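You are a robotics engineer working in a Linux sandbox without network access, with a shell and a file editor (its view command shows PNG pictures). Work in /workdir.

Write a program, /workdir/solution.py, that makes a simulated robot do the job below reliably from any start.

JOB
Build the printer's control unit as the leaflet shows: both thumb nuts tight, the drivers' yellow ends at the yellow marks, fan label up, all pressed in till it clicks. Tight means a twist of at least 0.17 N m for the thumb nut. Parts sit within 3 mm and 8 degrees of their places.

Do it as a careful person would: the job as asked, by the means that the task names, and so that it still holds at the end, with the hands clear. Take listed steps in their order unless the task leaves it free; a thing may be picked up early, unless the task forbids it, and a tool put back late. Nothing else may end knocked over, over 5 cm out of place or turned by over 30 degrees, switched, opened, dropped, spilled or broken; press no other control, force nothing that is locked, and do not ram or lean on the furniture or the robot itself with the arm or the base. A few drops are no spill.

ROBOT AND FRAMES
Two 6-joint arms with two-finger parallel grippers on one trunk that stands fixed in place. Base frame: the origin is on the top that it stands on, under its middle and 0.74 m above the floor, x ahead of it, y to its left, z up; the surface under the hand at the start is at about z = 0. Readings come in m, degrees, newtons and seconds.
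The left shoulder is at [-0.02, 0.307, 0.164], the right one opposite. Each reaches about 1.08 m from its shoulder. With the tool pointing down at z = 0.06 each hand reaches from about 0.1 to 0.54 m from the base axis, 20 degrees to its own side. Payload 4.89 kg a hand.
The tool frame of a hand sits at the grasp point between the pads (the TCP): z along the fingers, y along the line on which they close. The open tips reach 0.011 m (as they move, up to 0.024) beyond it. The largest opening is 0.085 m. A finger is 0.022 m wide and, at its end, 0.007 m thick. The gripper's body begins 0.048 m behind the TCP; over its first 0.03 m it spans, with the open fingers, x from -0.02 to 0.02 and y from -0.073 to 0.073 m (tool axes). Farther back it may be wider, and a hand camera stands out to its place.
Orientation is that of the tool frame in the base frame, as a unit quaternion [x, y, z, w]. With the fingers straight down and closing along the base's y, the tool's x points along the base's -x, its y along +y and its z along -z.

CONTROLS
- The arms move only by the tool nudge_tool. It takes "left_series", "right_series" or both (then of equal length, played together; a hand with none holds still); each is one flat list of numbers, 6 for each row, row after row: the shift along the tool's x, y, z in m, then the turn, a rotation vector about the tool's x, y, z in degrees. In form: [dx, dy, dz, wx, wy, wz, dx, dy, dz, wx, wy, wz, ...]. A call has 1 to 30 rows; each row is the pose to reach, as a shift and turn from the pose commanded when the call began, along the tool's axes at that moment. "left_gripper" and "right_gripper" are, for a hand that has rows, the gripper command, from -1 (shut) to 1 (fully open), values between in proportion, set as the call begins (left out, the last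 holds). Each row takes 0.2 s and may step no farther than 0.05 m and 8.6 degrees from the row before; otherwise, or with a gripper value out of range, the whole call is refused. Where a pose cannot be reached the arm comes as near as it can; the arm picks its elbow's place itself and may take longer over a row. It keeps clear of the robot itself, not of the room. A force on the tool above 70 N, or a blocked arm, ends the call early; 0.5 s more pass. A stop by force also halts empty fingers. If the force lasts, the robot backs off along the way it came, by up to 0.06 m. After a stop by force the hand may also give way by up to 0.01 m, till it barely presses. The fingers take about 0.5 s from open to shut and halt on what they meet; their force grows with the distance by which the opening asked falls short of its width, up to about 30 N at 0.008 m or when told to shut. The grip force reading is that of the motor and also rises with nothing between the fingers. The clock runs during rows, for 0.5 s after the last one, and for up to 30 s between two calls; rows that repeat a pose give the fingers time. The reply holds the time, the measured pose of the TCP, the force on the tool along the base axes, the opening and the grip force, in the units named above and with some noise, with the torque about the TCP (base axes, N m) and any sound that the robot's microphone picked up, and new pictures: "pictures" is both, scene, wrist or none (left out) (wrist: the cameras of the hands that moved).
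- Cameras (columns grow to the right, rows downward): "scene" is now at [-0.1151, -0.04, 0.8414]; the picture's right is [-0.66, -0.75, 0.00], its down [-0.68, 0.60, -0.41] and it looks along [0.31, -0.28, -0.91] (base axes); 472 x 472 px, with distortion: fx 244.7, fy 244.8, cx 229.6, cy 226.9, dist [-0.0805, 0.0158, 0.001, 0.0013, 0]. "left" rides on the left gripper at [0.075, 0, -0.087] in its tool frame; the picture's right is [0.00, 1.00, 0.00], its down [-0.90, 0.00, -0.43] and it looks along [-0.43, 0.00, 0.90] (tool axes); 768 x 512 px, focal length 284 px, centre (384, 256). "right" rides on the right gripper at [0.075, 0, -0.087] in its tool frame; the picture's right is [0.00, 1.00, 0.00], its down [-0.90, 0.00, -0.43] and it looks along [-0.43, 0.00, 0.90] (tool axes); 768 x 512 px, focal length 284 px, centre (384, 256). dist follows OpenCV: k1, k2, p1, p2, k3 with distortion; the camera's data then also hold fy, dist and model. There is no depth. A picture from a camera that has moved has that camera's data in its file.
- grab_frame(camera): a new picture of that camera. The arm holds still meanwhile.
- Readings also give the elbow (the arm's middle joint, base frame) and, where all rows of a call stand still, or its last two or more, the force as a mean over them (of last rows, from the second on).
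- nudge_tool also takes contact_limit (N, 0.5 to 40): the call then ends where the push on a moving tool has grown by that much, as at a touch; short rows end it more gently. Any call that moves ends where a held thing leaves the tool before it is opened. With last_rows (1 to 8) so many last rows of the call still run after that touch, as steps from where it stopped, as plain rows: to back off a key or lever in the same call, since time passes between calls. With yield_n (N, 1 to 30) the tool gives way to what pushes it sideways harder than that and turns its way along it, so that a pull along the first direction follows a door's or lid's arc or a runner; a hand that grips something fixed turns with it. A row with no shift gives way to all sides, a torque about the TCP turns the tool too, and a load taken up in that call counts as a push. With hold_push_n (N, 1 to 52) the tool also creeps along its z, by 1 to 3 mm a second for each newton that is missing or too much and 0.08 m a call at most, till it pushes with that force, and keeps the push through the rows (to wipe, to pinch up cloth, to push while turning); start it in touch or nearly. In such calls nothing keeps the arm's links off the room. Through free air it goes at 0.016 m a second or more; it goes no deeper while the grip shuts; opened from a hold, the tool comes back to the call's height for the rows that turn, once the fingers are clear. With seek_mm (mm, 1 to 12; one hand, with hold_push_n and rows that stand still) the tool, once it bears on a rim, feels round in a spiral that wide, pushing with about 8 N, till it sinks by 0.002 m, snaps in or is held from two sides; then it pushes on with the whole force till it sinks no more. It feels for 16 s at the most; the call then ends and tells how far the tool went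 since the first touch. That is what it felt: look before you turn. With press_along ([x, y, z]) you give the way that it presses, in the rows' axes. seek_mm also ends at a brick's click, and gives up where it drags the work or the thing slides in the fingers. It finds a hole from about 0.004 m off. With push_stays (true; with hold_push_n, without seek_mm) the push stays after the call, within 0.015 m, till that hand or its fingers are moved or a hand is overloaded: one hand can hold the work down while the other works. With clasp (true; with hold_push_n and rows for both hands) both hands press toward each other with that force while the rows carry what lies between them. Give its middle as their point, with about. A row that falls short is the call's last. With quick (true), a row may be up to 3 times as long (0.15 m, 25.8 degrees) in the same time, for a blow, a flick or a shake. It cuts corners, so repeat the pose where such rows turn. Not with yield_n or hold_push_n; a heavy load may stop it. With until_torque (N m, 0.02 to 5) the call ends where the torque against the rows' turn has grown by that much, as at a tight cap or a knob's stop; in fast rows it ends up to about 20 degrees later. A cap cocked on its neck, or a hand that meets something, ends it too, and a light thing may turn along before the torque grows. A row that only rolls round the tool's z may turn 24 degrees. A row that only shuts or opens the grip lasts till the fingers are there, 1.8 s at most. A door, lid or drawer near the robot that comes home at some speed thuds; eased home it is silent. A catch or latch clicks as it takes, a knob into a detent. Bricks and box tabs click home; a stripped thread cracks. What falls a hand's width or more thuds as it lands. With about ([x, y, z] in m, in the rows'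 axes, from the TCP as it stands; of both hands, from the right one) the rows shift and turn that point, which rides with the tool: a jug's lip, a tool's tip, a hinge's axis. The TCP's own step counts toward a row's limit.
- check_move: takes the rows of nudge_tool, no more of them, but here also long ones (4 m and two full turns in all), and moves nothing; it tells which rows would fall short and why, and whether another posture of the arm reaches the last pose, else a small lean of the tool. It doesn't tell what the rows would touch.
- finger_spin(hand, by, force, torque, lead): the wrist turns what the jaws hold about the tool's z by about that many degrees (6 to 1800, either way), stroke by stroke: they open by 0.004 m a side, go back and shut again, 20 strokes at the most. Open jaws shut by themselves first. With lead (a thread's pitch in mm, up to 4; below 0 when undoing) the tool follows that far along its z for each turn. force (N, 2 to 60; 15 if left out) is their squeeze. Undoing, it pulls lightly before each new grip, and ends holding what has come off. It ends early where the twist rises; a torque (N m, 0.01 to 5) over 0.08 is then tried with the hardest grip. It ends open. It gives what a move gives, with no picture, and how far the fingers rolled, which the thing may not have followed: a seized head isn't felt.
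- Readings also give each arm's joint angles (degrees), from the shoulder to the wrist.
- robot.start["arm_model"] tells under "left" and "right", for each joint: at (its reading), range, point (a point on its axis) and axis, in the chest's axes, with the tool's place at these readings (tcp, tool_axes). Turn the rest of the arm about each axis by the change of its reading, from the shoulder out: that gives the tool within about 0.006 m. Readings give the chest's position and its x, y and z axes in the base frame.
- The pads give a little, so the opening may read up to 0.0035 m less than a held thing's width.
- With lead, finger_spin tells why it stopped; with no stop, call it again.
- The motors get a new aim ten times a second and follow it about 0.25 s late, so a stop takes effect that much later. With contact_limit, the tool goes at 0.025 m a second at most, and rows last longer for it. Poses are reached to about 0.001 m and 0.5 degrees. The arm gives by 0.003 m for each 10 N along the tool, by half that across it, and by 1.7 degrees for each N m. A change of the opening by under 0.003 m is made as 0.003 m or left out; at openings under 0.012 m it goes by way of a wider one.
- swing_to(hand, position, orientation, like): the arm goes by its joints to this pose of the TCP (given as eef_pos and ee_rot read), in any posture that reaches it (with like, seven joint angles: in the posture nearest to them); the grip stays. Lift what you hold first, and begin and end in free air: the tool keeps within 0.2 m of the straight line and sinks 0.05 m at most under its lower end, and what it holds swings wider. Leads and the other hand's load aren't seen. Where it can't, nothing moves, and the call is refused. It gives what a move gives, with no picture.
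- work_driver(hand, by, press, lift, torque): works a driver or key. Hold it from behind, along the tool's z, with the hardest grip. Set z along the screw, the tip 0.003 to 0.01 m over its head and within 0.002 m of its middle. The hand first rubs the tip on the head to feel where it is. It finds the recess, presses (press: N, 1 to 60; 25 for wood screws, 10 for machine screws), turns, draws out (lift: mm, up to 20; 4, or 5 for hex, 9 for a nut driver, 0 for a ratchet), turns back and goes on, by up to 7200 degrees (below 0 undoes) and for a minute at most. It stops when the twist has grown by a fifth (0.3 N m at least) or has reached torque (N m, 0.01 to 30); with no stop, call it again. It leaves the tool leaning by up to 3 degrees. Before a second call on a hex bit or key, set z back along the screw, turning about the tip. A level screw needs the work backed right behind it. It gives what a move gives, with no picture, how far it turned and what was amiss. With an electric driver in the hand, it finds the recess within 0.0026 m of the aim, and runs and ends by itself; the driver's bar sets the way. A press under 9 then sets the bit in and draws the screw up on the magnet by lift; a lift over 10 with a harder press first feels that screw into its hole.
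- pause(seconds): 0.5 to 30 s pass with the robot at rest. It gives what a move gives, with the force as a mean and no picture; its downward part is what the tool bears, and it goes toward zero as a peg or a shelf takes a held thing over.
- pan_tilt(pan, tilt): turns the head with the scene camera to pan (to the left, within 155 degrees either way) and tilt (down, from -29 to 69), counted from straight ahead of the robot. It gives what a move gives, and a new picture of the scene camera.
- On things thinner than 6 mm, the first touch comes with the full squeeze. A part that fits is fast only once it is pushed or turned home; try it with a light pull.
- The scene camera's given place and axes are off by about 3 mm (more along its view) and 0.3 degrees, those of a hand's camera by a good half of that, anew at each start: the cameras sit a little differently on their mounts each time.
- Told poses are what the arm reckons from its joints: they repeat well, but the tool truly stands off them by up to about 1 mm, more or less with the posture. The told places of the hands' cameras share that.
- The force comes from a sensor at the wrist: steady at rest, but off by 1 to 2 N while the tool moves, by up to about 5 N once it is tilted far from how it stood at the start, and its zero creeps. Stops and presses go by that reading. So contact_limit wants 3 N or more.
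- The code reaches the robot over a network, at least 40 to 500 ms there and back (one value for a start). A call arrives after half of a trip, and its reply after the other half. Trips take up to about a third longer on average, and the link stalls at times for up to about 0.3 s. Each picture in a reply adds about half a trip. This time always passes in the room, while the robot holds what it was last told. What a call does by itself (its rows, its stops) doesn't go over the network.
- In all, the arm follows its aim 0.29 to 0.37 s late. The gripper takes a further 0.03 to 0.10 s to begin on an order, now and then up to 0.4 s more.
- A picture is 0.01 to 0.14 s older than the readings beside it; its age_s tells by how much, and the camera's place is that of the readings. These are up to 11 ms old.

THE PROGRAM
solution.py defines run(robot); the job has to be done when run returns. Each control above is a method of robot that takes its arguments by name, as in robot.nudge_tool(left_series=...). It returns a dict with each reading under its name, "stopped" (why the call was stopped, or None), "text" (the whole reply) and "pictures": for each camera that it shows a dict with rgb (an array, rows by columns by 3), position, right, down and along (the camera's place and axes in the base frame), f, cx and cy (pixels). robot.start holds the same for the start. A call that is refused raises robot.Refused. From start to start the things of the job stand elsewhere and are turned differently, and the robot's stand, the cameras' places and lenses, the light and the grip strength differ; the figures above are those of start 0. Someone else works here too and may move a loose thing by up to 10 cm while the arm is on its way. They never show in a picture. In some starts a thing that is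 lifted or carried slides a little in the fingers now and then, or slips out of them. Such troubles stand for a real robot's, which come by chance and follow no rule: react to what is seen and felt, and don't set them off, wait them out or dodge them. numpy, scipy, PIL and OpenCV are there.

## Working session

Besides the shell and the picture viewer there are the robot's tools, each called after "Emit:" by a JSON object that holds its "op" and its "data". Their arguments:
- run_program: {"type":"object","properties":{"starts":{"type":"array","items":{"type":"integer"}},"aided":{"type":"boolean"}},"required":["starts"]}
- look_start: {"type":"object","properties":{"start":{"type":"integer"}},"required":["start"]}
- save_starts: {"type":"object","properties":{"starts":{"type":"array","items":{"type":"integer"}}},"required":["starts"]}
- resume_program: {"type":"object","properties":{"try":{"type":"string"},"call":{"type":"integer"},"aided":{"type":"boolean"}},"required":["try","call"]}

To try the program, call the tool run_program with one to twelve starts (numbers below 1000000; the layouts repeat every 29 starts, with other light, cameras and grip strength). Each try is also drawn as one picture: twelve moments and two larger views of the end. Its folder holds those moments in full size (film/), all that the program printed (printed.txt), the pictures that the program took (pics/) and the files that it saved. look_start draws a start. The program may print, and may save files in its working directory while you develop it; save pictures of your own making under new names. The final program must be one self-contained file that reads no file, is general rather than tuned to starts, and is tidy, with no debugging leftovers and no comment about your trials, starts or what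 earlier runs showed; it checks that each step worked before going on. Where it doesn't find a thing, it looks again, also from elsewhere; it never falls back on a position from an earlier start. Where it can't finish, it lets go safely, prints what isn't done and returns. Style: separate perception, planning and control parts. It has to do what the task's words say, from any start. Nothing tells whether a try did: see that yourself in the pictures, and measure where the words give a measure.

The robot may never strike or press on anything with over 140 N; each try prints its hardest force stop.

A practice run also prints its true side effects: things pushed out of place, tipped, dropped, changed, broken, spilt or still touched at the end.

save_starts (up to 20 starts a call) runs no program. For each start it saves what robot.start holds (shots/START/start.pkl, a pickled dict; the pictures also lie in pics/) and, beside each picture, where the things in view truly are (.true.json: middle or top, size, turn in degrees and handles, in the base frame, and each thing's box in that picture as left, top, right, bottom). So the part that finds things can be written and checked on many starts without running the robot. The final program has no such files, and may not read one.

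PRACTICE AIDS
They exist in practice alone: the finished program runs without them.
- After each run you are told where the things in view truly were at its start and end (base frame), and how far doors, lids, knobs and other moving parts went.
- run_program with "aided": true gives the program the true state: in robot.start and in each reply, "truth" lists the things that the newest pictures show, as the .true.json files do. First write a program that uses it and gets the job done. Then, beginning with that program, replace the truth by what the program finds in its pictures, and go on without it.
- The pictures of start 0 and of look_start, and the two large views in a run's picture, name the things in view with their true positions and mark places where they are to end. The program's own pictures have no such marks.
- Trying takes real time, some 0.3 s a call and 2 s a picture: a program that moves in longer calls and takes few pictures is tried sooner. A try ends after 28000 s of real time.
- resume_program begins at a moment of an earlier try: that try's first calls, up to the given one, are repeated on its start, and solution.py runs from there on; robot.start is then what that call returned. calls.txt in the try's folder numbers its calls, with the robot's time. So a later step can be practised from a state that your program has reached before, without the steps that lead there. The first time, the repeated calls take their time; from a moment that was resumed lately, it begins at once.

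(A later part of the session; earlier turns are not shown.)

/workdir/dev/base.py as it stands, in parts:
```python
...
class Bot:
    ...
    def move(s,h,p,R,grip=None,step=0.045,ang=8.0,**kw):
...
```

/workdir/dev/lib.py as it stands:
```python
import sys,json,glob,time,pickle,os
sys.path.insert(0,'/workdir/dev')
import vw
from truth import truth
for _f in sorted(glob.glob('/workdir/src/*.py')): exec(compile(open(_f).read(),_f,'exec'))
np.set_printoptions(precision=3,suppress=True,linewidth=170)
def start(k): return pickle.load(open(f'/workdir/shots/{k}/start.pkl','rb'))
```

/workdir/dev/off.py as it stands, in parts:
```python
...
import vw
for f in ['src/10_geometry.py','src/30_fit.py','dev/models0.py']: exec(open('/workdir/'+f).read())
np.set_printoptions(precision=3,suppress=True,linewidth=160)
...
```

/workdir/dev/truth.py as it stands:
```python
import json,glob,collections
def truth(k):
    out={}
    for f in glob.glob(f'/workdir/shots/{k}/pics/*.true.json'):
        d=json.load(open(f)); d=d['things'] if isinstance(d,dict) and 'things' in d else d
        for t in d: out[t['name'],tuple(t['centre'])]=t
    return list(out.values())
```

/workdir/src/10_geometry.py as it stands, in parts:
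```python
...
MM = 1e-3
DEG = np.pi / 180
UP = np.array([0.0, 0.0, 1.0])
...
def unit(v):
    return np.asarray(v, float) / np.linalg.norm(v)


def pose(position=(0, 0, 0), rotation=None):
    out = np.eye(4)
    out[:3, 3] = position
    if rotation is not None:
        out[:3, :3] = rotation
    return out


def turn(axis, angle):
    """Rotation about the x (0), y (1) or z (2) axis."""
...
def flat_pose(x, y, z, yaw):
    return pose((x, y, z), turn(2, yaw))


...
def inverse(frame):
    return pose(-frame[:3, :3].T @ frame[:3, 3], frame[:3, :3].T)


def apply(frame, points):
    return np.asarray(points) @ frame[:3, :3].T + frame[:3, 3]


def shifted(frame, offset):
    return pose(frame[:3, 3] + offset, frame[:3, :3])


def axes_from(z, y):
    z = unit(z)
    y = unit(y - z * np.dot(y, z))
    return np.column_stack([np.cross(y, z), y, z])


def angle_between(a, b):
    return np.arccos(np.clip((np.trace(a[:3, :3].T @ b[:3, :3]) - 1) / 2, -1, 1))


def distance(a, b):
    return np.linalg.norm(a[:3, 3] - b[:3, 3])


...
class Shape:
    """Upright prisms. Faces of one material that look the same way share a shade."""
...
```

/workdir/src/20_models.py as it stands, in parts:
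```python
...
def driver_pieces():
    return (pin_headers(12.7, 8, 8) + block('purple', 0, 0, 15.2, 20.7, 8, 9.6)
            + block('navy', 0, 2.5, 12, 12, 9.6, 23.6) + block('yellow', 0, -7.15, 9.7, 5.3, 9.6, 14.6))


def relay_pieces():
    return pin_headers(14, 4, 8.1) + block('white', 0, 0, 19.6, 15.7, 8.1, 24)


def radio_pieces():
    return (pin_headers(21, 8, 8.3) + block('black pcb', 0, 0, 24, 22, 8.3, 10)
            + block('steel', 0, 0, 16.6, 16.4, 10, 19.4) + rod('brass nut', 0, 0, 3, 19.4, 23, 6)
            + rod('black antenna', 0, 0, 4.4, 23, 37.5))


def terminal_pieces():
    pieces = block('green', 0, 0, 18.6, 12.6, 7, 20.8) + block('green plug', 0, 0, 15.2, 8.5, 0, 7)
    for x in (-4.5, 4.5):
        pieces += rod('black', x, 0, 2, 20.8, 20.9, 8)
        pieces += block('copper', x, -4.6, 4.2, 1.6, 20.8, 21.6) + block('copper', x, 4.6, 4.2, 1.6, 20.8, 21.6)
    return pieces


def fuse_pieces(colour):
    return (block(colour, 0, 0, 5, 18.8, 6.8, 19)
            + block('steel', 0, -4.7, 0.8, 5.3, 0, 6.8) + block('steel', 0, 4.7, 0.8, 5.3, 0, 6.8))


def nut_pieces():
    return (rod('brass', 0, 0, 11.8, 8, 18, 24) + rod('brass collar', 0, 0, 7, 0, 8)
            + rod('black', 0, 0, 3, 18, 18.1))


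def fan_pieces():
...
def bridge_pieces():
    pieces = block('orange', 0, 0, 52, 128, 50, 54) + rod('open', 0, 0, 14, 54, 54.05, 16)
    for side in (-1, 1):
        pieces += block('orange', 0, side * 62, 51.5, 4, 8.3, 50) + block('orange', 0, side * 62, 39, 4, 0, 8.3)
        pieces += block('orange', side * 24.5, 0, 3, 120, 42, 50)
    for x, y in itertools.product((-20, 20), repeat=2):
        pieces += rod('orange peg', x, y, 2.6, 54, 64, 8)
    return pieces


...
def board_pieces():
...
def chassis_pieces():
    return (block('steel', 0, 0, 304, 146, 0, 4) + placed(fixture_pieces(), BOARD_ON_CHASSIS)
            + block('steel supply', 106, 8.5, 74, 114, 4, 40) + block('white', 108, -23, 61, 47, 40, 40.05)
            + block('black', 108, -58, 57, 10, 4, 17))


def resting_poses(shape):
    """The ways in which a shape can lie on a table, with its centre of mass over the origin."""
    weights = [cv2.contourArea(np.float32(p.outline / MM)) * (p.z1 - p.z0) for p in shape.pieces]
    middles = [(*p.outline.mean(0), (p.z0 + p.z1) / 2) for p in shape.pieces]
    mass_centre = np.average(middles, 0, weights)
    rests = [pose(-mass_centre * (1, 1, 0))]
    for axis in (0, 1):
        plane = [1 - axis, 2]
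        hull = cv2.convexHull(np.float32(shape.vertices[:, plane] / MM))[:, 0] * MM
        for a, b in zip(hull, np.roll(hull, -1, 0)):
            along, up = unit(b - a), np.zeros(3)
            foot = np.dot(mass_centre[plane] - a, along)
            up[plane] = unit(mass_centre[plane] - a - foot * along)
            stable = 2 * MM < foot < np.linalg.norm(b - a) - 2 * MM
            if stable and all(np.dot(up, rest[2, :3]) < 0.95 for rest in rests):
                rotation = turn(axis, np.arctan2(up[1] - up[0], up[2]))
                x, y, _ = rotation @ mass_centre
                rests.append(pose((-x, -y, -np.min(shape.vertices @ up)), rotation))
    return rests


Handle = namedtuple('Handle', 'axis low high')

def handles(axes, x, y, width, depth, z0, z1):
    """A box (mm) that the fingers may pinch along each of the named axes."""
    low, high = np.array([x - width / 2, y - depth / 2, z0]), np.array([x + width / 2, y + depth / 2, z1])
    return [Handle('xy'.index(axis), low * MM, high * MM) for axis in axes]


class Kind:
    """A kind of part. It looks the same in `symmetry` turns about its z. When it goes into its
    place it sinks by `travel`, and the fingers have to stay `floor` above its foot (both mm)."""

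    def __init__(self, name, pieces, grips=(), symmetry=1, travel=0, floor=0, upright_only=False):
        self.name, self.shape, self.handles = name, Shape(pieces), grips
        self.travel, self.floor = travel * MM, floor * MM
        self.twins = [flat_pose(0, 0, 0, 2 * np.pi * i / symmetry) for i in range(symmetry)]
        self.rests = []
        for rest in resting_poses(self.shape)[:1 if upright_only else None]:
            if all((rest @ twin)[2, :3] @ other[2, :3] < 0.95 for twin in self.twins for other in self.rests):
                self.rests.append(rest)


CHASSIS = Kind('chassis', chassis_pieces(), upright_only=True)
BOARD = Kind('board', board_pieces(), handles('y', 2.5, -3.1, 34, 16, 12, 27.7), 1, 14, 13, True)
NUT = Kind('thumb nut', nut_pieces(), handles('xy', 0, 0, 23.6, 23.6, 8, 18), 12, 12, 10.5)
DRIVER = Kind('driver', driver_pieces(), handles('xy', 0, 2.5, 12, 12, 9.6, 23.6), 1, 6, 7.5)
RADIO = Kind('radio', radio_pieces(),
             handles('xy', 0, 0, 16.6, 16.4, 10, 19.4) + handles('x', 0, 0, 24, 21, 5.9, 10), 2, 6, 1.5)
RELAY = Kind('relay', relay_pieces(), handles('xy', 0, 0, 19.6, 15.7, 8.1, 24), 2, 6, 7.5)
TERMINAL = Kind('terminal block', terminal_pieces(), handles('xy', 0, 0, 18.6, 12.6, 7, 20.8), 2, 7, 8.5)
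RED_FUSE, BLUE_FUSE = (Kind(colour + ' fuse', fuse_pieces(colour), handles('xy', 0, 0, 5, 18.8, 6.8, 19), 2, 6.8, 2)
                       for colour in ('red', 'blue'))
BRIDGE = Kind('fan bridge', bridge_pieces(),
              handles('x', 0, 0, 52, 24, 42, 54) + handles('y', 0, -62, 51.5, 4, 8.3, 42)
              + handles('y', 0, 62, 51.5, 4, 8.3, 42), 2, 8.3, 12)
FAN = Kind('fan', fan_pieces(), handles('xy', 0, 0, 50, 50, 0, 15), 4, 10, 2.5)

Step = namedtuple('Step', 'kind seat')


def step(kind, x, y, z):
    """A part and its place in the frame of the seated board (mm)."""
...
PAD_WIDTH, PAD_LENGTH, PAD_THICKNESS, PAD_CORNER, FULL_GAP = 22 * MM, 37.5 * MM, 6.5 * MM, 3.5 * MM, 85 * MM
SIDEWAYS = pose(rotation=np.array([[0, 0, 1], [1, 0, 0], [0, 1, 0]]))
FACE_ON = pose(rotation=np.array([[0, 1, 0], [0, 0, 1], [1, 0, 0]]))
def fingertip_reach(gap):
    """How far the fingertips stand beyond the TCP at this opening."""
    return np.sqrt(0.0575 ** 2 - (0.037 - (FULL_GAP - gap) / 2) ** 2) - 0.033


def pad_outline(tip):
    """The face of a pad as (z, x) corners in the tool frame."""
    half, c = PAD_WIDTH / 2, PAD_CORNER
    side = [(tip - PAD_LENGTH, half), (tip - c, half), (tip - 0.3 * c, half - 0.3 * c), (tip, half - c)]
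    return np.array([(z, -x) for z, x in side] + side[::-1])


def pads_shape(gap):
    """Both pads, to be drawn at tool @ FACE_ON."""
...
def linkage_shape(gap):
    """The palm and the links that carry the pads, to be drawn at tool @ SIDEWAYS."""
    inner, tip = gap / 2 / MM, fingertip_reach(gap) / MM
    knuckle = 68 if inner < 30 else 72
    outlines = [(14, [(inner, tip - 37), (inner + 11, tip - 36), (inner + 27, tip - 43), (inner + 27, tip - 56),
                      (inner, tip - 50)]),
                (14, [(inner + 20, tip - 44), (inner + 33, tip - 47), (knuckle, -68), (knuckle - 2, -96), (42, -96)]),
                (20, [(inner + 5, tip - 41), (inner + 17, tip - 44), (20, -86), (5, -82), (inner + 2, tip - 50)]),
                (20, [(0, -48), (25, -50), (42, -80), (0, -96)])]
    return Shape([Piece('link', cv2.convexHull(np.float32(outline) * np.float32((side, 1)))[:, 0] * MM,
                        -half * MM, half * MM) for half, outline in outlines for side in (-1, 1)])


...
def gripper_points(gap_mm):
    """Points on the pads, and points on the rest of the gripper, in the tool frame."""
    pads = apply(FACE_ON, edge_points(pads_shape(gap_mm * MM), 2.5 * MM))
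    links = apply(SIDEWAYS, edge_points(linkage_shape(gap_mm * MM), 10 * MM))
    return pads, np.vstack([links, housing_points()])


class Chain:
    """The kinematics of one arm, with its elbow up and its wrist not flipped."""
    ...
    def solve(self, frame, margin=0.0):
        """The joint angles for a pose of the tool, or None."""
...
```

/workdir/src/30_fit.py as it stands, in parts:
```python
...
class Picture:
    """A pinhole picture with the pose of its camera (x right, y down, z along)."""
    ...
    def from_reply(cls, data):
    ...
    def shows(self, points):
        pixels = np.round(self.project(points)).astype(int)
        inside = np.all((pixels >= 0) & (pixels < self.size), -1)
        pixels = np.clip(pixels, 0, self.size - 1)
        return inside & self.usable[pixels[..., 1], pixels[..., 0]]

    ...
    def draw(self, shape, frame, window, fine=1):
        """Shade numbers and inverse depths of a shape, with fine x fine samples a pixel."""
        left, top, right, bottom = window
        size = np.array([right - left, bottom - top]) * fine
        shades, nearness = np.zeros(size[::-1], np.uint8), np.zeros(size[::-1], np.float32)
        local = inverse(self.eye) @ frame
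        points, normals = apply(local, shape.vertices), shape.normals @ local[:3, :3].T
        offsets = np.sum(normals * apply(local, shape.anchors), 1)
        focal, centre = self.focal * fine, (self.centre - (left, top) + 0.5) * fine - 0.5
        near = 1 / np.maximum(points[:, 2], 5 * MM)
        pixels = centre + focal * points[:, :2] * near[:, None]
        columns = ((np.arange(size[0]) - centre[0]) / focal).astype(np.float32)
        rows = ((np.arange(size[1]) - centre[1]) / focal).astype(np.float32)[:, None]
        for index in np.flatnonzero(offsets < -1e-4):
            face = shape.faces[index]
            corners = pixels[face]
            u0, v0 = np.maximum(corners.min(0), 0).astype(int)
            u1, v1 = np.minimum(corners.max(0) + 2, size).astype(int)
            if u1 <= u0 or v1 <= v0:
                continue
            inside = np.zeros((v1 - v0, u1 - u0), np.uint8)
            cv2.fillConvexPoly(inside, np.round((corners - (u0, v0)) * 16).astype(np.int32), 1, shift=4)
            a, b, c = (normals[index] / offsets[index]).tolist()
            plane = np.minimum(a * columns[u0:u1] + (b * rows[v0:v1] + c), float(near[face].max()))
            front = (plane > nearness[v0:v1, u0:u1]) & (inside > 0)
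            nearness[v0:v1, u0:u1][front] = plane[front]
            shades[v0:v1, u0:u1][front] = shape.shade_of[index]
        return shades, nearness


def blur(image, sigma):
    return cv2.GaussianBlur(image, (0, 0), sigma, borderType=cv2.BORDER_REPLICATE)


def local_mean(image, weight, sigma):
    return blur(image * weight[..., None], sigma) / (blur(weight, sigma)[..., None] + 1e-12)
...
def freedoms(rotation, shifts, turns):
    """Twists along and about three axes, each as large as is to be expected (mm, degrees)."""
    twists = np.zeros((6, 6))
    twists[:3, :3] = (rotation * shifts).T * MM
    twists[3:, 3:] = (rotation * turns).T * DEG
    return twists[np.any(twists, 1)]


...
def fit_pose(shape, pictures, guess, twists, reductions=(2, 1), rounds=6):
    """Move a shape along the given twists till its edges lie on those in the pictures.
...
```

View /workdir/v/a.png

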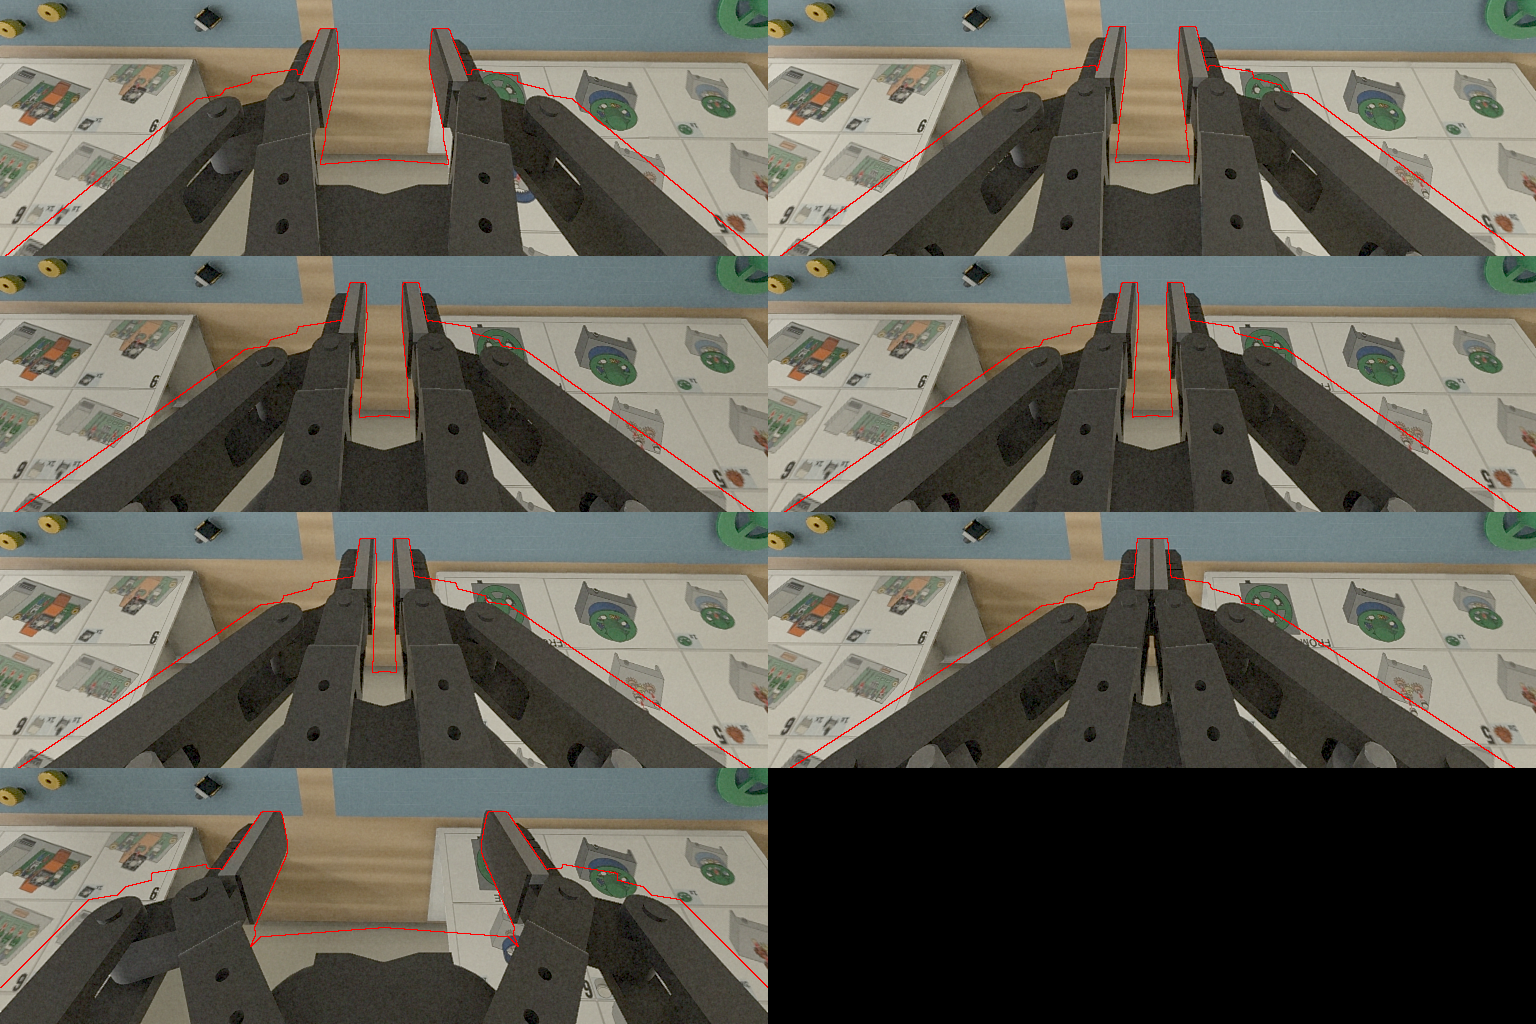

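```bash
cd /workdir; python - <<'E'
import re
s=open('src/20_models.py').read()
s=s.replace("""    outlines = [(14, [(inner, tip - 37)""","""    outlines = [(8, [(inner + 6, tip - 5), (inner + 11, tip - 9), (inner + 14, tip - 22), (inner + 14, tip - 40),
                     (inner + 6, tip - 40)]),
                (14, [(inner, tip - 37)""")
s=s.replace("side * 62, 51.5, 4, 8.3, 50)","side * 62, 52, 4, 8.3, 50)").replace("62, 51.5, 4, 8.3, 42)","62, 52, 4, 8.3, 42)")
a=s.index("def resting_poses"); b=s.index("Handle = namedtuple")
s=s[:a]+'''def resting_poses(shape, lying):
    """The ways in which a shape can lie on a table, with its centre of mass over the origin.

    They are upright, the given turns (axis, degrees) and whatever else its outline allows.
    """
    turns = [(0, 0)] + [(axis, angle * DEG) for axis, angle in lying]
    for axis in (0, 1):
        plane = [1 - axis, 2]
        hull = cv2.convexHull(np.float32(shape.vertices[:, plane] / MM))[:, 0] * MM
        for a, b in zip(hull, np.roll(hull, -1, 0)):
            along, up = unit(b - a), np.zeros(3)
            foot = np.dot(shape.mass_centre[plane] - a, along)
            up[plane] = unit(shape.mass_centre[plane] - a - foot * along)
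            if 2 * MM < foot < np.linalg.norm(b - a) - 2 * MM:
                turns.append((axis, np.arctan2(up[1] - up[0], up[2])))
    for axis, angle in turns:
        rotation = turn(axis, angle)
        x, y, _ = rotation @ shape.mass_centre
        yield pose((-x, -y, -np.min(shape.vertices @ rotation[2])), rotation)


def stands_firmly(shape, rest):
    """Whether a shape that rests like this would come back from a lean of 12 degrees."""
    points, height = apply(rest, shape.vertices), apply(rest, shape.mass_centre)[2]
    feet = cv2.convexHull(np.float32(points[points[:, 2] < 2 * MM, :2] / MM))
    return cv2.pointPolygonTest(feet, (0, 0), True) * MM > height * np.tan(12 * DEG)


'''+s[b:]
a=s.index("class Kind:"); b=s.index("Step = namedtuple")
s=s[:a]+'''class Kind:
    """A kind of part. It looks the same in `symmetry` turns about its z. When it goes into its
    place it sinks by `travel`, and the fingers have to stay `floor` above its foot (both mm)."""

    def __init__(self, name, pieces, grips=(), symmetry=1, travel=0, floor=0, lying=()):
        self.name, self.shape, self.handles = name, Shape(pieces), grips
        self.travel, self.floor = travel * MM, floor * MM
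        self.twins = [flat_pose(0, 0, 0, 2 * np.pi * i / symmetry) for i in range(symmetry)]
        self.rests = []
        for rest in resting_poses(self.shape, lying):
            if all((rest @ twin)[2, :3] @ other[2, :3] < 0.95 for twin in self.twins for other in self.rests):
                self.rests.append(rest)
        if self.shape.radius > 90 * MM:
            del self.rests[1:]
        self.firm_rests = [rest for rest in self.rests if stands_firmly(self.shape, rest)]


CHASSIS = Kind('chassis', chassis_pieces())
BOARD = Kind('board', board_pieces(), handles('y', 2.5, -3.1, 34, 16, 12, 27.7), 1, 14, 13)
NUT = Kind('thumb nut', nut_pieces(), handles('x', 0, 0, 23.6, 23.6, 8, 18), 12, 12, 10.5)
DRIVER = Kind('driver', driver_pieces(), handles('xy', 0, 2.5, 12, 12, 9.6, 23.6), 1, 5.9, 7.5)
RADIO = Kind('radio', radio_pieces(), handles('xy', 0, 0, 16.6, 16.4, 10, 19.4) + handles('x', 0, 0, 24, 21, 5.9, 10),
             2, 5.9, 7.5, [(0, 100)])
RELAY = Kind('relay', relay_pieces(), handles('xy', 0, 0, 19.6, 15.7, 8.1, 24), 2, 5.9, 7.5)
TERMINAL = Kind('terminal block', terminal_pieces(), handles('xy', 0, 0, 18.6, 12.6, 7, 20.8), 2, 7, 8.5)
RED_FUSE, BLUE_FUSE = (Kind(colour + ' fuse', fuse_pieces(colour), handles('xy', 0, 0, 5, 18.8, 6.8, 19), 2, 6.8, 2)
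                       for colour in ('red', 'blue'))
BRIDGE = Kind('fan bridge', bridge_pieces(),
              handles('x', 0, 0, 52, 24, 42, 54) + handles('y', 0, -62, 52, 4, 8.3, 42)
              + handles('y', 0, 62, 52, 4, 8.3, 42), 2, 8.3, 12)
FAN = Kind('fan', fan_pieces(), handles('xy', 0, 0, 50, 50, 0, 15), 4, 10, 2.5)

'''+s[b:]
open('src/20_models.py','w').write(s)
s=open('src/10_geometry.py').read()
s+='''        volumes = [cv2.contourArea(np.float32(p.outline / MM)) * (p.z1 - p.z0) for p in pieces]
        self.mass_centre = np.average([(*p.outline.mean(0), (p.z0 + p.z1) / 2) for p in pieces], 0, volumes)
'''
open('src/10_geometry.py','w').write(s)
E
cat > src/50_planning.py <<'E'


# =============================================================================
# Planning: free space, grasps, transfers and routes
# =============================================================================

class Terrain:
    """How high the things on the table stand, as maps that are grown by various radii."""
    FINE = MAP_CELL / 4

    def __init__(self, clutter, things):
        drawn = np.zeros(np.multiply(clutter.shape, 4), np.float32)
        tops = []
        for thing in things:
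            for piece in thing.kind.shape.pieces:
                corners = apply(thing.frame, [(x, y, z) for z in (piece.z0, piece.z1) for x, y in piece.outline])
                tops.append((corners[:, 2].max(), (corners[:, :2] - MAP_LOW) / self.FINE - 0.5))
        for top, cells in sorted(tops, key=lambda entry: entry[0]):
            cv2.fillConvexPoly(drawn, cv2.convexHull(np.int32(cells[:, ::-1] * 16)), float(top), shift=4)
        fine = np.maximum(drawn, cv2.resize(clutter, drawn.shape[::-1], interpolation=cv2.INTER_NEAREST))
        self.coarse = cv2.dilate(fine, np.ones((4, 4)), anchor=(0, 0))[::4, ::4].copy()
        self.maps = {'pads': (fine, self.FINE), 'body': (cv2.dilate(fine, np.ones((11, 11))), self.FINE),
                     'travel': (cv2.dilate(self.coarse, disc(5)), MAP_CELL),
                     'links': (cv2.dilate(self.coarse, disc(15)), MAP_CELL)}

    def room(self, points, layer):
        """How far the lowest of these points is above a map."""
        heights, cell = self.maps[layer]
        cells = np.clip((points[:, :2] - MAP_LOW) / cell, 0, np.subtract(heights.shape, 1)).astype(int)
        return float(np.min(points[:, 2] - heights[cells[:, 0], cells[:, 1]]))

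    def room_at_work(self, tool, gap):
        pads, body = gripper_points(round(gap / MM))
        return min(self.room(apply(tool, pads), 'pads') - 0.3 * MM, self.room(apply(tool, body), 'body') - 2.5 * MM)

    def room_in_travel(self, tool, points):
        return self.room(apply(tool, points), 'travel') - 15 * MM

    def room_for_links(self, spheres):
        links = np.vstack(spheres[1:3])
        return self.room(links[:, :3] - UP * links[:, 3:], 'links')

    def free_spots(self, radius, near, count):
        """Places with bare table all round, spread out and the nearest to a point first."""
        room = ndimage.distance_transform_edt(self.coarse < 1 * MM) * MAP_CELL
        cells = np.argwhere(room > radius)
        points = MAP_LOW + (cells + 0.5) * MAP_CELL
        cost = np.linalg.norm(points - near, axis=1) - 4 * np.minimum(room[tuple(cells.T)], radius + 0.05)
        cost[~inside_work_area(points, 0.05)] = np.inf
        spots = []
        while len(spots) < count and len(cost) and np.isfinite(cost.min()):
            spots.append(points[np.argmin(cost)])
            cost[np.linalg.norm(points - spots[-1], axis=1) < 0.07] = np.inf
        return spots


CAMERA_POST = np.array([(-0.09, 0, z, 0.085) for z in np.arange(0, 0.9, 0.06)] + [(0, 0, 0, 0.06), (0.05, 0, 0, 0.055)])


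def sphere_room(a, b):
    return np.min(np.linalg.norm(a[:, None, :3] - b[:, :3], axis=2) - a[:, 3:] - b[:, 3])


def clear_of_robot(spheres, other_arm):
    """Whether an arm keeps clear of itself, the camera post and the other arm."""
    trunk, _, wrist, hand = spheres
    return (sphere_room(trunk, np.vstack([wrist, hand])) > 0 and sphere_room(np.vstack(spheres), CAMERA_POST) > 0
            and sphere_room(np.vstack(spheres), other_arm) > 0.02)


Grasp = namedtuple('Grasp', 'frame width area')
SIDE_ROOM, RELEASE_ROOM, HOVER = 4 * MM, 2.5 * MM, 40 * MM


def pad_position(kind, handle, approach, floors):
    """Fingertip positions, the best first, at which a pad covers much of a handle, keeps above
    the floors (up, level) and misses the rest of the part; with the area covered."""
    axis, plane = handle.axis, [1 - handle.axis, 2]
    basis = np.array([approach[plane], (-approach[2], approach[plane[0]])])

    def grid(low, high, steps):
        return np.stack(np.meshgrid(*np.linspace(low, high, steps).T), -1).reshape(-1, 2)

    def covered(points, margin):
        along, across = np.moveaxis(np.float32(points @ basis.T) - np.float32(tips @ basis.T)[:, None], -1, 0)
        along, across = along - margin, np.abs(across) - PAD_WIDTH / 2 - margin
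        return (along < 0) & (across < 0) & (along + across < -0.6 * PAD_CORNER)

    low, high = handle.low[plane], handle.high[plane]
    tips = grid(low - 10 * MM, high + 10 * MM, 56)
    for up, level in floors:
        tips = tips[tips @ up[plane] + np.min(pad_outline(0) @ basis @ up[plane]) > level]
    for piece in kind.shape.pieces:
        a, b = np.append(piece.outline.min(0), piece.z0), np.append(piece.outline.max(0), piece.z1)
        if any(a[axis] < end and b[axis] > start for start, end in (
                (handle.low[axis] - 15 * MM, handle.low[axis] - 0.3 * MM),
                (handle.high[axis] + 0.3 * MM, handle.high[axis] + 15 * MM))):
            tips = tips[~covered(grid(a[plane], b[plane], 9), 1 * MM).any(1)]
    if not len(tips):
        return []
    area = covered(grid(low + (high - low) / 24, high - (high - low) / 24, 12), 0).mean(1) * np.prod(high - low)
    depth, offset = basis @ (tips - (low + high) / 2).T
    order = np.argsort(-np.minimum(area, 3.5e-4) / 3e-4 + 8 * depth + 12 * np.abs(offset))
    return [(tips[i], area[i]) for i in order[:150:3] if area[i] > 30 * MM ** 2]


def pierces(shape, points):
    """Whether any of the points lies in or next to one of a shape's pieces."""
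    low = np.array([(*piece.outline.min(0), piece.z0) for piece in shape.pieces]) - 2 * MM
    high = np.array([(*piece.outline.max(0), piece.z1) for piece in shape.pieces]) + 2 * MM
    near = points[np.all((points > low.min(0)) & (points < high.max(0)), 1)][:, None]
    return bool(np.any(np.all((near > low) & (near < high), 2)))


@functools.cache
def grasps_between(kind, source, target):
    """Grasps that suit a part on two floors, each given as (up in the part's frame, level)."""
    floors = [(np.array(up), level) for up, level in (source, target)]
    found = []
    for handle in kind.handles:
        closing = np.eye(3)[handle.axis]
        first, second = (up for up, _ in floors)
        swing = np.arctan2(np.cross(first, second) @ closing, first @ second)
        if max(abs(first @ closing), abs(second @ closing)) > 0.05 or abs(swing) > 130 * DEG:
            continue
        tilts = (np.array([0, 20, -20, 35, -35]) * DEG if abs(swing) < 10 * DEG
                 else swing - np.sign(swing) * np.array([28, 35, 42, 49, 56]) * DEG)
        width = handle.high[handle.axis] - handle.low[handle.axis]
        body = gripper_points(round((width + 2 * SIDE_ROOM) / MM))[1]
        for tilt in tilts:
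            approach = -turn(handle.axis, tilt) @ first
            positions = pad_position(kind, handle, approach, floors)
            for flip in (1, -1):
                for position, area in positions:
                    tip = (handle.low + handle.high) / 2
                    tip[[1 - handle.axis, 2]] = position
                    frame = pose(tip - approach * fingertip_reach(width), axes_from(approach, flip * closing))
                    points = apply(frame, body)
                    if all(np.min(points @ up) > level + 2 * MM for up, level in floors) and not pierces(kind.shape, points):
                        found.append(Grasp(frame, width, area))
                        break
    return found


def table_floor(kind, frame):
    """The floor that the table makes under a part, raised by a little room for the fingers."""
    up = np.round(frame[2, :3], 2)
    up = unit(max(((rest @ twin)[2, :3] for rest in kind.rests for twin in kind.twins), key=up.dot))
    thickness = np.ptp(kind.shape.vertices @ up)
    return tuple(np.round(up, 4)), round(np.min(kind.shape.vertices @ up) + min(0.14 * thickness, 1.5 * MM), 5)


def lean_of(tool):
    return np.arccos(np.clip(-tool[2, 2], -1, 1))


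Transfer = namedtuple('Transfer', 'arm grasp target final short cost')


class TransferPlanner:
    """Finds the next pick and place that brings a part nearer to its seat. A part that can't go
    there at once is set down in between, turned or stood up, or where the other arm reaches it."""
    HEADINGS = np.arange(12) * 30 * DEG

    def __init__(self, arms, terrain, kind, seat):
        self.arms, self.terrain, self.kind, self.seat = arms, terrain, kind, seat
        self.known = {}

    def room(self, arm, tool, gap):
        """The room under an arm that works at this pose; -inf where it can't get there from above."""
        key = arm.name, tool.round(5).tobytes(), gap
        if key not in self.known:
            self.known[key] = -np.inf
            low, high = (arm.chain.solve(shifted(tool, UP * lift), 6 * DEG) for lift in (0, 2 * HOVER))
            if low is not None and high is not None and np.abs(high - low).max() < 45 * DEG:
                room, spheres = self.terrain.room_at_work(tool, gap), arm.chain.spheres(low)
                if (room > -self.kind.travel and self.terrain.room_for_links(spheres) > 0
                        and all(clear_of_robot(s, arm.other.parked) for s in (spheres, arm.chain.spheres(high)))):
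                    self.known[key] = room
        return self.known[key]

    def picks(self, source, floor):
        for grasp in grasps_between(self.kind, table_floor(self.kind, source), floor):
            for arm in self.arms:
                if self.room(arm, source @ grasp.frame, grasp.width + 2 * SIDE_ROOM) >= 0:
                    yield arm, grasp

    def strain(self, grasp, *places):
        """A cost for small contact areas and for leaning."""
        return 25 * MM ** 2 / grasp.area + 0.4 * max(lean_of(place @ grasp.frame) for place in places)

    def into_seat(self, source):
        found = []
        for arm, grasp in self.picks(source, ((0, 0, 1), self.kind.floor)):
            for twin in self.kind.twins:
                target = self.seat @ twin
                short = max(-self.room(arm, target @ grasp.frame, grasp.width + 2 * RELEASE_ROOM), 0)
                if short <= (self.kind.travel - 3.5 * MM if self.kind in PRESSED_KINDS else 0):
                    cost = self.strain(grasp, source, target) + lean_of(target @ grasp.frame) + 0.3 * (short > 0)
                    found.append(Transfer(arm, grasp, target, True, short, cost))
        return sorted(found, key=lambda transfer: transfer.cost)

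    def via_table(self, source, spots, stops):
        """Transfers to the table from which the seat takes at most `stops` more set-downs."""
        options = []
        for rest in self.kind.firm_rests:
            for twin in self.kind.twins[:4]:
                for arm, grasp in self.picks(source, table_floor(self.kind, rest @ twin)):
                    options.append((self.strain(grasp, source, rest @ twin), arm, grasp, rest @ twin))
        options.sort(key=lambda option: option[0])
        for spot in spots:
            found = []
            for cost, arm, grasp, rest in options:
                for heading in self.HEADINGS:
                    target = flat_pose(*spot, 0, heading) @ rest
                    if self.room(arm, target @ grasp.frame, grasp.width + 2 * SIDE_ROOM) >= 0:
                        onward = self.cost_to_go(target, spots, stops)
                        turning = 0.1 * angle_between(source, target)
                        found.append(Transfer(arm, grasp, target, False, 0, cost + onward + turning))
            yield from sorted((t for t in found if np.isfinite(t.cost)), key=lambda transfer: transfer.cost)[:3]

    def cost_to_go(self, source, spots, stops):
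        key = source.round(4).tobytes(), stops
        if key not in self.known:
            nearby = sorted(spots, key=lambda spot: np.linalg.norm(spot - source[:2, 3]))[:1]
            onward = self.via_table(source, nearby, stops - 1) if stops else iter(self.into_seat(source))
            self.known[key] = getattr(next(onward, None), 'cost', np.inf)
        return self.known[key]

    def transfers(self, source):
        """Next transfers, those with the fewest set-downs first."""
        yield from self.into_seat(source)
        between = (2 * source[:2, 3] + self.seat[:2, 3]) / 3
        spots = self.terrain.free_spots(self.kind.shape.radius + 15 * MM, between, 10)
        for stops in (0, 1):
            yield from self.via_table(source, spots, stops)


PRESSED_KINDS = DRIVER, RADIO, RELAY, TERMINAL, RED_FUSE, BLUE_FUSE


def upper_envelope(values):
    """The lowest concave sequence that is nowhere under the values."""
    out = np.array(values, float)
    for i, j in itertools.combinations(range(len(out)), 2):
        out[i:j + 1] = np.maximum(out[i:j + 1], np.linspace(values[i], values[j], j - i + 1))
    return out


def plan_route(chain, start, goal, terrain, points, other_arm):
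    """Tool poses from over the start to over the goal, with the joints moving evenly and the hand
    lifted where it has to be; or None. The points stand for the hand and what it holds."""
    def sweep(first, last):
        count = int(np.max(np.abs(last - first) * (3, 3, 3, 2, 2, 1)) / (9 * DEG)) + 2
        return list(np.linspace(first, last, count))

    def lifted(tool):
        q = chain.solve(tool)
        links = terrain.room_for_links(chain.spheres(q)) - 10 * MM if q is not None else 0
        return max(-terrain.room_in_travel(tool, points), -links, 0)

    def clear(tool):
        q = chain.solve(tool)
        return q is not None and clear_of_robot(chain.spheres(q), other_arm)

    ends = [chain.solve(shifted(tool, UP * lifted(tool))) for tool in (start, goal)]
    if ends[0] is None or ends[1] is None:
        return None
    middle = (ends[0] + ends[1]) / 2
    detours = [np.array([heading, lift * DEG, elbow * DEG, (lift + elbow) * DEG, 90 * DEG, middle[5]])
               for lift, elbow in ((5, 110), (-10, 110), (20, 80), (0, 80)) for heading in (middle[0], 0)]
    for detour in [middle] + detours:
        tools = [chain.tool(q) for q in sweep(ends[0], detour) + sweep(detour, ends[1])[1:]]
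        lifts = upper_envelope([lifted(tool) for tool in tools])
        tools = [shifted(tool, UP * lift) for tool, lift in zip(tools, lifts)]
        if all(clear(tool) for tool in tools[1:-1]):
            return tools
    return None
E
cat > src/60_control.py <<'E'


# =============================================================================
# Control: moving the arms and reading their sensors
# =============================================================================

class Trouble(Exception):
    """A step didn't go as planned."""


def between(a, b, share):
    rotation = Rotation.from_rotvec(share * Rotation.from_matrix(a[:3, :3].T @ b[:3, :3]).as_rotvec())
    return pose(a[:3, 3] + share * (b[:3, 3] - a[:3, 3]), a[:3, :3] @ rotation.as_matrix())


def paced(path, stride, swing, eased=False):
    """Poses along a path (without its first one) that lie at most a stride and a swing apart."""
    marks = np.cumsum([0] + [max(distance(a, b) / stride, angle_between(a, b) / swing) + 1e-9
                             for a, b in zip(path, path[1:])])
    count = int(marks[-1] * (1.34 if eased else 1)) + 1
    shares = np.arange(1, count + 1) / count
    if eased:
        shares = np.interp(shares, (0, 0.25, 0.75, 1), (0, 1 / 6, 5 / 6, 1))
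    places = np.interp(shares * marks[-1], marks, np.arange(len(path)))
    firsts = np.minimum(places.astype(int), len(path) - 2)
    return [between(path[i], path[i + 1], place - i) for i, place in zip(firsts, places)]


class Arm:
    """One arm with its gripper and hand camera."""
    PARKED = {'left': (-35, -12, 105, 93, 90, 0), 'right': (-95, -12, 105, 93, 90, -40)}

    def __init__(self, robot, name):
        self.robot, self.name, self.other = robot, name, None
        self.chain = Chain(name, robot.start)
        self.park_joints = np.array(self.PARKED[name]) * DEG
        self.parked = np.vstack(self.chain.spheres(self.park_joints))
        self.read(robot.start)
        self.aim, self.heard = self.tool, []
        self.camera = HandCamera(Picture.from_reply(robot.start['pictures'][name]), self.tool, self.gap)

    def read(self, reply):
        rotation = Rotation.from_quat(reply[self.name + '_ee_rot']).as_matrix()
        self.tool = pose(reply[self.name + '_eef_pos'], rotation)
        self.joints = np.delete(reply[self.name + '_joint angles'], 2) * DEG
        self.gap = reply[self.name + '_finger_gap']
        self.force = np.array(reply[self.name + '_ft_force'])
        self.reply = reply

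    def call(self, control, **arguments):
        try:
            self.read(getattr(self.robot, control)(**arguments))
        except self.robot.Refused as refusal:
            raise Trouble(f'{control} was refused: {refusal}') from refusal
        self.heard.append(self.reply['text'])

    def spheres(self):
        return np.vstack(self.chain.spheres(self.joints))

    def follow(self, tools, gap=None, look=False, **options):
        """Send the tool through these poses; tells whether it went through all of them."""
        if gap is not None:
            options[self.name + '_gripper'] = float(np.clip(2 * gap / FULL_GAP - 1, -1, 1))
        while tools:
            moves = [inverse(self.aim) @ tool for tool in tools[:30]]
            moves = list(itertools.takewhile(lambda move: angle_between(move, np.eye(4)) < 160 * DEG, moves))
            rows = [(*move[:3, 3], *Rotation.from_matrix(move[:3, :3]).as_rotvec(degrees=True)) for move in moves]
            goal, tools = tools[len(moves) - 1], tools[len(moves):]
            if look and not tools:
                options['pictures'] = 'wrist'
            self.call('nudge_tool', **{self.name + '_series': np.ravel(rows).tolist()}, **options)
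            arrived = distance(goal, self.tool) < 2 * MM and angle_between(goal, self.tool) < 1 * DEG
            self.aim = between(goal, self.tool, 0.5) if arrived and not self.reply['stopped'] else self.tool
            if self.reply['stopped'] or distance(goal, self.tool) > 15 * MM:
                return False
        return True

    def line(self, goal, stride=20 * MM, **options):
        return self.follow(paced([self.aim, goal], stride, 5 * DEG) + [goal], **options)

    def fly(self, legs, **options):
        """Go quickly along several paths in turn, with a short halt at the end of each."""
        tools = []
        for leg in legs:
            if len(leg) > 2 or distance(*leg) > 1 * MM or angle_between(*leg) > 1 * DEG:
                tools += paced(leg, 70 * MM, 16 * DEG, eased=True) + leg[-1:]
        goal = legs[-1][-1]
        if not self.follow(tools + [goal], quick=True, **options) or angle_between(goal, self.tool) > 4 * DEG:
            raise Trouble(f'the {self.name} arm did not get there ({self.reply["stopped"]})')

    def grip(self, gap, **options):
        self.follow([self.aim], gap=gap, **options)

    def push(self, force, seek=0):
        """Press straight down; with seek (m), feel round for the hole first."""
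        options = {'seek_mm': seek / MM} if seek else {}
        self.follow([self.aim] * 8, hold_push_n=force, press_along=(-self.aim[2, :3]).tolist(), **options)
        self.aim = self.tool

    def picture(self):
        """The newest picture of the hand camera; it is taken now unless the last move brought one."""
        if self.name not in self.reply['pictures']:
            self.call('grab_frame', camera=self.name)
        return self.camera.corrected(Picture.from_reply(self.reply['pictures'][self.name]), self.tool, self.gap)
E
cat > src/32_camera.py <<'E'


def disc(radius):
    return cv2.getStructuringElement(cv2.MORPH_ELLIPSE, (2 * radius + 1, 2 * radius + 1))


class HandCamera:
    """Where a hand camera truly sits on its gripper, as told by the pads in its picture."""

    def __init__(self, picture, tool, gap):
        self.told_mount = inverse(tool) @ picture.eye
        picture.usable = ~picture.covered_by(linkage_shape(gap), tool @ SIDEWAYS, 0)
        twists = freedoms(tool[:3, :3], (2, 2, 2), (0, 0, 0))
        pads, self.likeness = fit_pose(pads_shape(gap), [picture], tool @ FACE_ON, twists, (3, 2, 1))
        self.error = inverse(picture.eye) @ (tool @ FACE_ON) @ inverse(pads) @ picture.eye
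        self.mount = self.told_mount @ self.error

    def corrected(self, picture, tool, gap):
        """The picture with its camera's true place and with the gripper left out."""
        picture.eye = picture.eye @ self.error
        picture.usable = ~(picture.covered_by(linkage_shape(gap), tool @ SIDEWAYS, 4)
                           | picture.covered_by(pads_shape(gap), tool @ FACE_ON, 2))
        return picture
E
python - <<'E'
s=open('/workdir/src/30_fit.py').read()
s=s.replace('''        return shades, nearness

''','''        return shades, nearness

    def covered_by(self, shape, frame, margin):
        """The pixels that show a shape or lie within a margin of it."""
        shades, _ = self.draw(shape, frame, (0, 0, *self.size))
        return cv2.dilate(shades, disc(margin)) > 0

''',1)
open('/workdir/src/30_fit.py','w').write(s)
E
cat > src/38_survey.py <<'E'


MAP_LOW, MAP_CELL, MAP_SHAPE = np.array([-0.3, -1.2]), 4 * MM, (290, 480)
WORK_LOW, WORK_HIGH = np.array([0.0, -1.0]), np.array([0.72, 0.45])


def inside_work_area(points, margin=0.0):
    return np.all((points[..., :2] > WORK_LOW + margin) & (points[..., :2] < WORK_HIGH - margin), -1)
E
cat > dev/t10.py <<'E'
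exec(open('/workdir/dev/lib.py').read())
E=[]
for k in range(29):
    s=start(k)
    for h in('left','right'):
        tool=pose(s[h+'_eef_pos'],Rotation.from_quat(s[h+'_ee_rot']).as_matrix())
        t=time.time(); c=HandCamera(Picture.from_reply(s['pictures'][h]),tool,s[h+'_finger_gap'])
        e=np.r_[(c.mount[:3,3]-c.told_mount[:3,3])*1000,c.likeness,c.told_mount[:3,3]*1000,c.mount[:3,3]*1000]; E.append(e)
        if k<8: print(k,h,e.round(2),round(time.time()-t,2))
E=np.array(E); print(E.mean(0),E.std(0),E[:,3].min(),sep='\n')
E
python dev/t10.py
```

```text
0 left [  1.88   1.87   0.8    0.94  75.    -0.25 -87.7   76.88   1.62 -86.9 ] 0.3
0 right [ -3.6   -1.64   0.18   0.94  76.02   0.4  -87.35  72.42  -1.24 -87.17] 0.23
1 left [  0.1    0.13  -0.98   0.9   75.5   -0.05 -87.3   75.6    0.08 -88.28] 0.4
1 right [ -0.5   -0.61  -2.72   0.93  74.7    0.5  -87.5   74.2   -0.11 -90.22] 0.32
2 left [  0.88   0.18  -1.35   0.93  74.8   -0.25 -87.3   75.68  -0.07 -88.65] 0.4
2 right [  0.28   0.5    3.59   0.87  75.8   -0.37 -87.4   76.08   0.13 -83.81] 0.25
3 left [ -1.13   0.36  -0.38   0.9   75.4    0.25 -87.2   74.27   0.61 -87.58] 0.21
3 right [ -0.96  -0.41  -2.41   0.91  74.43   0.   -87.55  73.47  -0.41 -89.96] 0.29
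4 left [ -0.55  -0.13   1.83   0.87  75.7    0.35 -87.5   75.15   0.22 -85.67] 0.33
4 right [  3.64  -1.26  -4.67   0.83  74.3   -0.1  -87.4   77.94  -1.36 -92.07] 0.38
5 left [ -1.2    1.05   2.34   0.91  74.8   -0.25 -87.3   73.6    0.8  -84.96] 0.43
5 right [ -1.06  -0.52   0.33   0.95  76.13   0.1  -87.55  75.07  -0.42 -87.23] 0.27
6 left [ -0.88  -0.22   1.72   0.93  74.7   -0.4  -87.1   73.82  -0.62 -85.38] 0.24
6 right [ -1.08  -0.26   1.55   0.95  76.     0.1  -87.7   74.92  -0.16 -86.15] 0.23
7 left [ -0.32   0.27  -4.2    0.88  74.7    0.4  -87.1   74.38   0.67 -91.3 ] 0.26
7 right [ -0.7    1.99   3.89   0.93  74.53  -0.95 -87.65  73.82   1.04 -83.76] 0.46
[ -0.326  -0.038   0.067   0.908  75.171   0.009 -87.438  74.845  -0.028 -87.371]
[1.314 1.185 2.128 0.035 0.516 0.42  0.173 1.118 1.065 2.161]
0.8243850469589233
```

```bash
cd /workdir; cat > dev/t11.py <<'E'
exec(open('/workdir/dev/lib.py').read())
class R: start=start(0)
arms={h:Arm(R,h) for h in('left','right')}
for h,a in arms.items(): print(h,a.chain.tool(a.park_joints)[:3,3])
X,Y=np.meshgrid(np.arange(0.03,0.68,0.02),np.arange(-0.97,0.42,0.02)); P=np.column_stack([X.ravel(),Y.ravel(),0*X.ravel()])
P=P[(np.hypot(P[:,0]-0.06,P[:,1]+0.42)>0.1)&(np.hypot(P[:,0]-0.06,P[:,1]-0.42)>0.12)&(np.hypot(P[:,0]-0.03,P[:,1])>0.07)]
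p0=arms['left'].camera.corrected(Picture.from_reply(R.start['pictures']['left']),arms['left'].tool,0.085)
mount=arms['left'].camera.mount
def vis(eye,S):
    p0.eye=eye; ok=p0.shows(P)&((P-eye[:3,3])@eye[:3,2]>0.1)
    d=P-eye[:3,3]; L=np.linalg.norm(d,axis=1); d=d/L[:,None]; c=S[:,:3]-eye[:3,3]
    t=np.clip(d@c.T,0,L[:,None]); dist2=(c**2).sum(1)-2*t*(d@c.T)+t*t
    return ok&(dist2>S[:,3]**2).all(1)&(L<0.58)
C=[]
for h,a in arms.items():
    o=arms['left' if h=='right' else 'right']
    for x in np.arange(0.1,0.56,0.1):
        for y in np.arange(-0.9,0.4,0.1):
            for yaw in range(-180,180,45):
                for tilt in (0,-20,20):
                    T=pose((x,y,0.30),turn(2,yaw*DEG)@np.diag([-1.,1,-1])@turn(1,tilt*DEG)); q=a.chain.solve(T,10*DEG)
                    if q is None or abs(q[5])>120*DEG: continue
                    S=a.chain.spheres(q)
                    if not clear_of_robot(S,o.parked+[0,0,0,0.03]): continue
                    C.append((h,x,y,yaw,tilt,vis(T@mount,np.vstack([*S[:3],o.parked,CAMERA_POST*[1,1,1,.6]])),q,(T@mount)[:3,3]))
print(len(C))
V=np.array([c[5] for c in C]); E=np.array([c[7] for c in C])
def value(sel):
    n=V[sel].sum(0); 
    return (1-np.array([1,.4,.12,.04,0,0,0,0,0,0,0,0,0,0])[n]).mean()
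def best(sel):
    n=V[sel].sum(0) if sel else np.zeros(len(P),int); w=np.array([.6,.28,.08,.04,0,0,0,0,0,0,0,0,0,0])[n]; g=V@w
    for i in sel: g[np.linalg.norm(E-E[i],axis=1)<0.16]=0
    return int(g.argmax())
sel=[]
for i in range(9): sel.append(best(sel))
for it in range(5):
    for i in range(len(sel)): sel[i]=best(sel[:i]+sel[i+1:])
n=V[sel].sum(0); print(np.bincount(n)); print(P[n==0][:,:2].round(2).tolist())
for i in sorted(sel,key=lambda i:(C[i][0],C[i][6][0])): print(C[i][0],np.round(C[i][1:5],2),np.degrees(C[i][6]).round(),V[i].sum())
E
python dev/t11.py
```

```text
left [0.467 0.541 0.317]
right [ 0.158 -0.833  0.317]
1228
[  3  28 380 945 684 114  33]
[[0.67, 0.39], [0.65, 0.41], [0.67, 0.41]]
left [ 0.5  0.2 45.  20. ] [ 3.  3. 93. 82. 75. 46.] 777
left [ 0.5 -0.   0.   0. ] [31. 14. 81. 95. 90. 31.] 775
left [  0.3   0.1 -90.   20. ] [ 43.  -5. 100.  81. 105. -46.] 760
left [ 0.2 -0.   0.   0. ] [ 54.  -9. 105.  96.  90.  54.] 805
right [  0.3  -0.9 -90.   20. ] [-80.  15.  77.  72.  86.  10.] 675
right [  0.4  -0.7 -45.   20. ] [-55.   3.  91.  74.  93. -10.] 906
right [ 0.5 -0.8 45.  20. ] [-46.  12.  86.  98. 110. -91.] 649
right [  0.4  -0.5 -45.   20. ] [-38. -12. 104.  73.  88.   7.] 881
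right [ 0.4 -0.2 45.  20. ] [ 19.  -2.  97.  76.  99. -25.] 899
```

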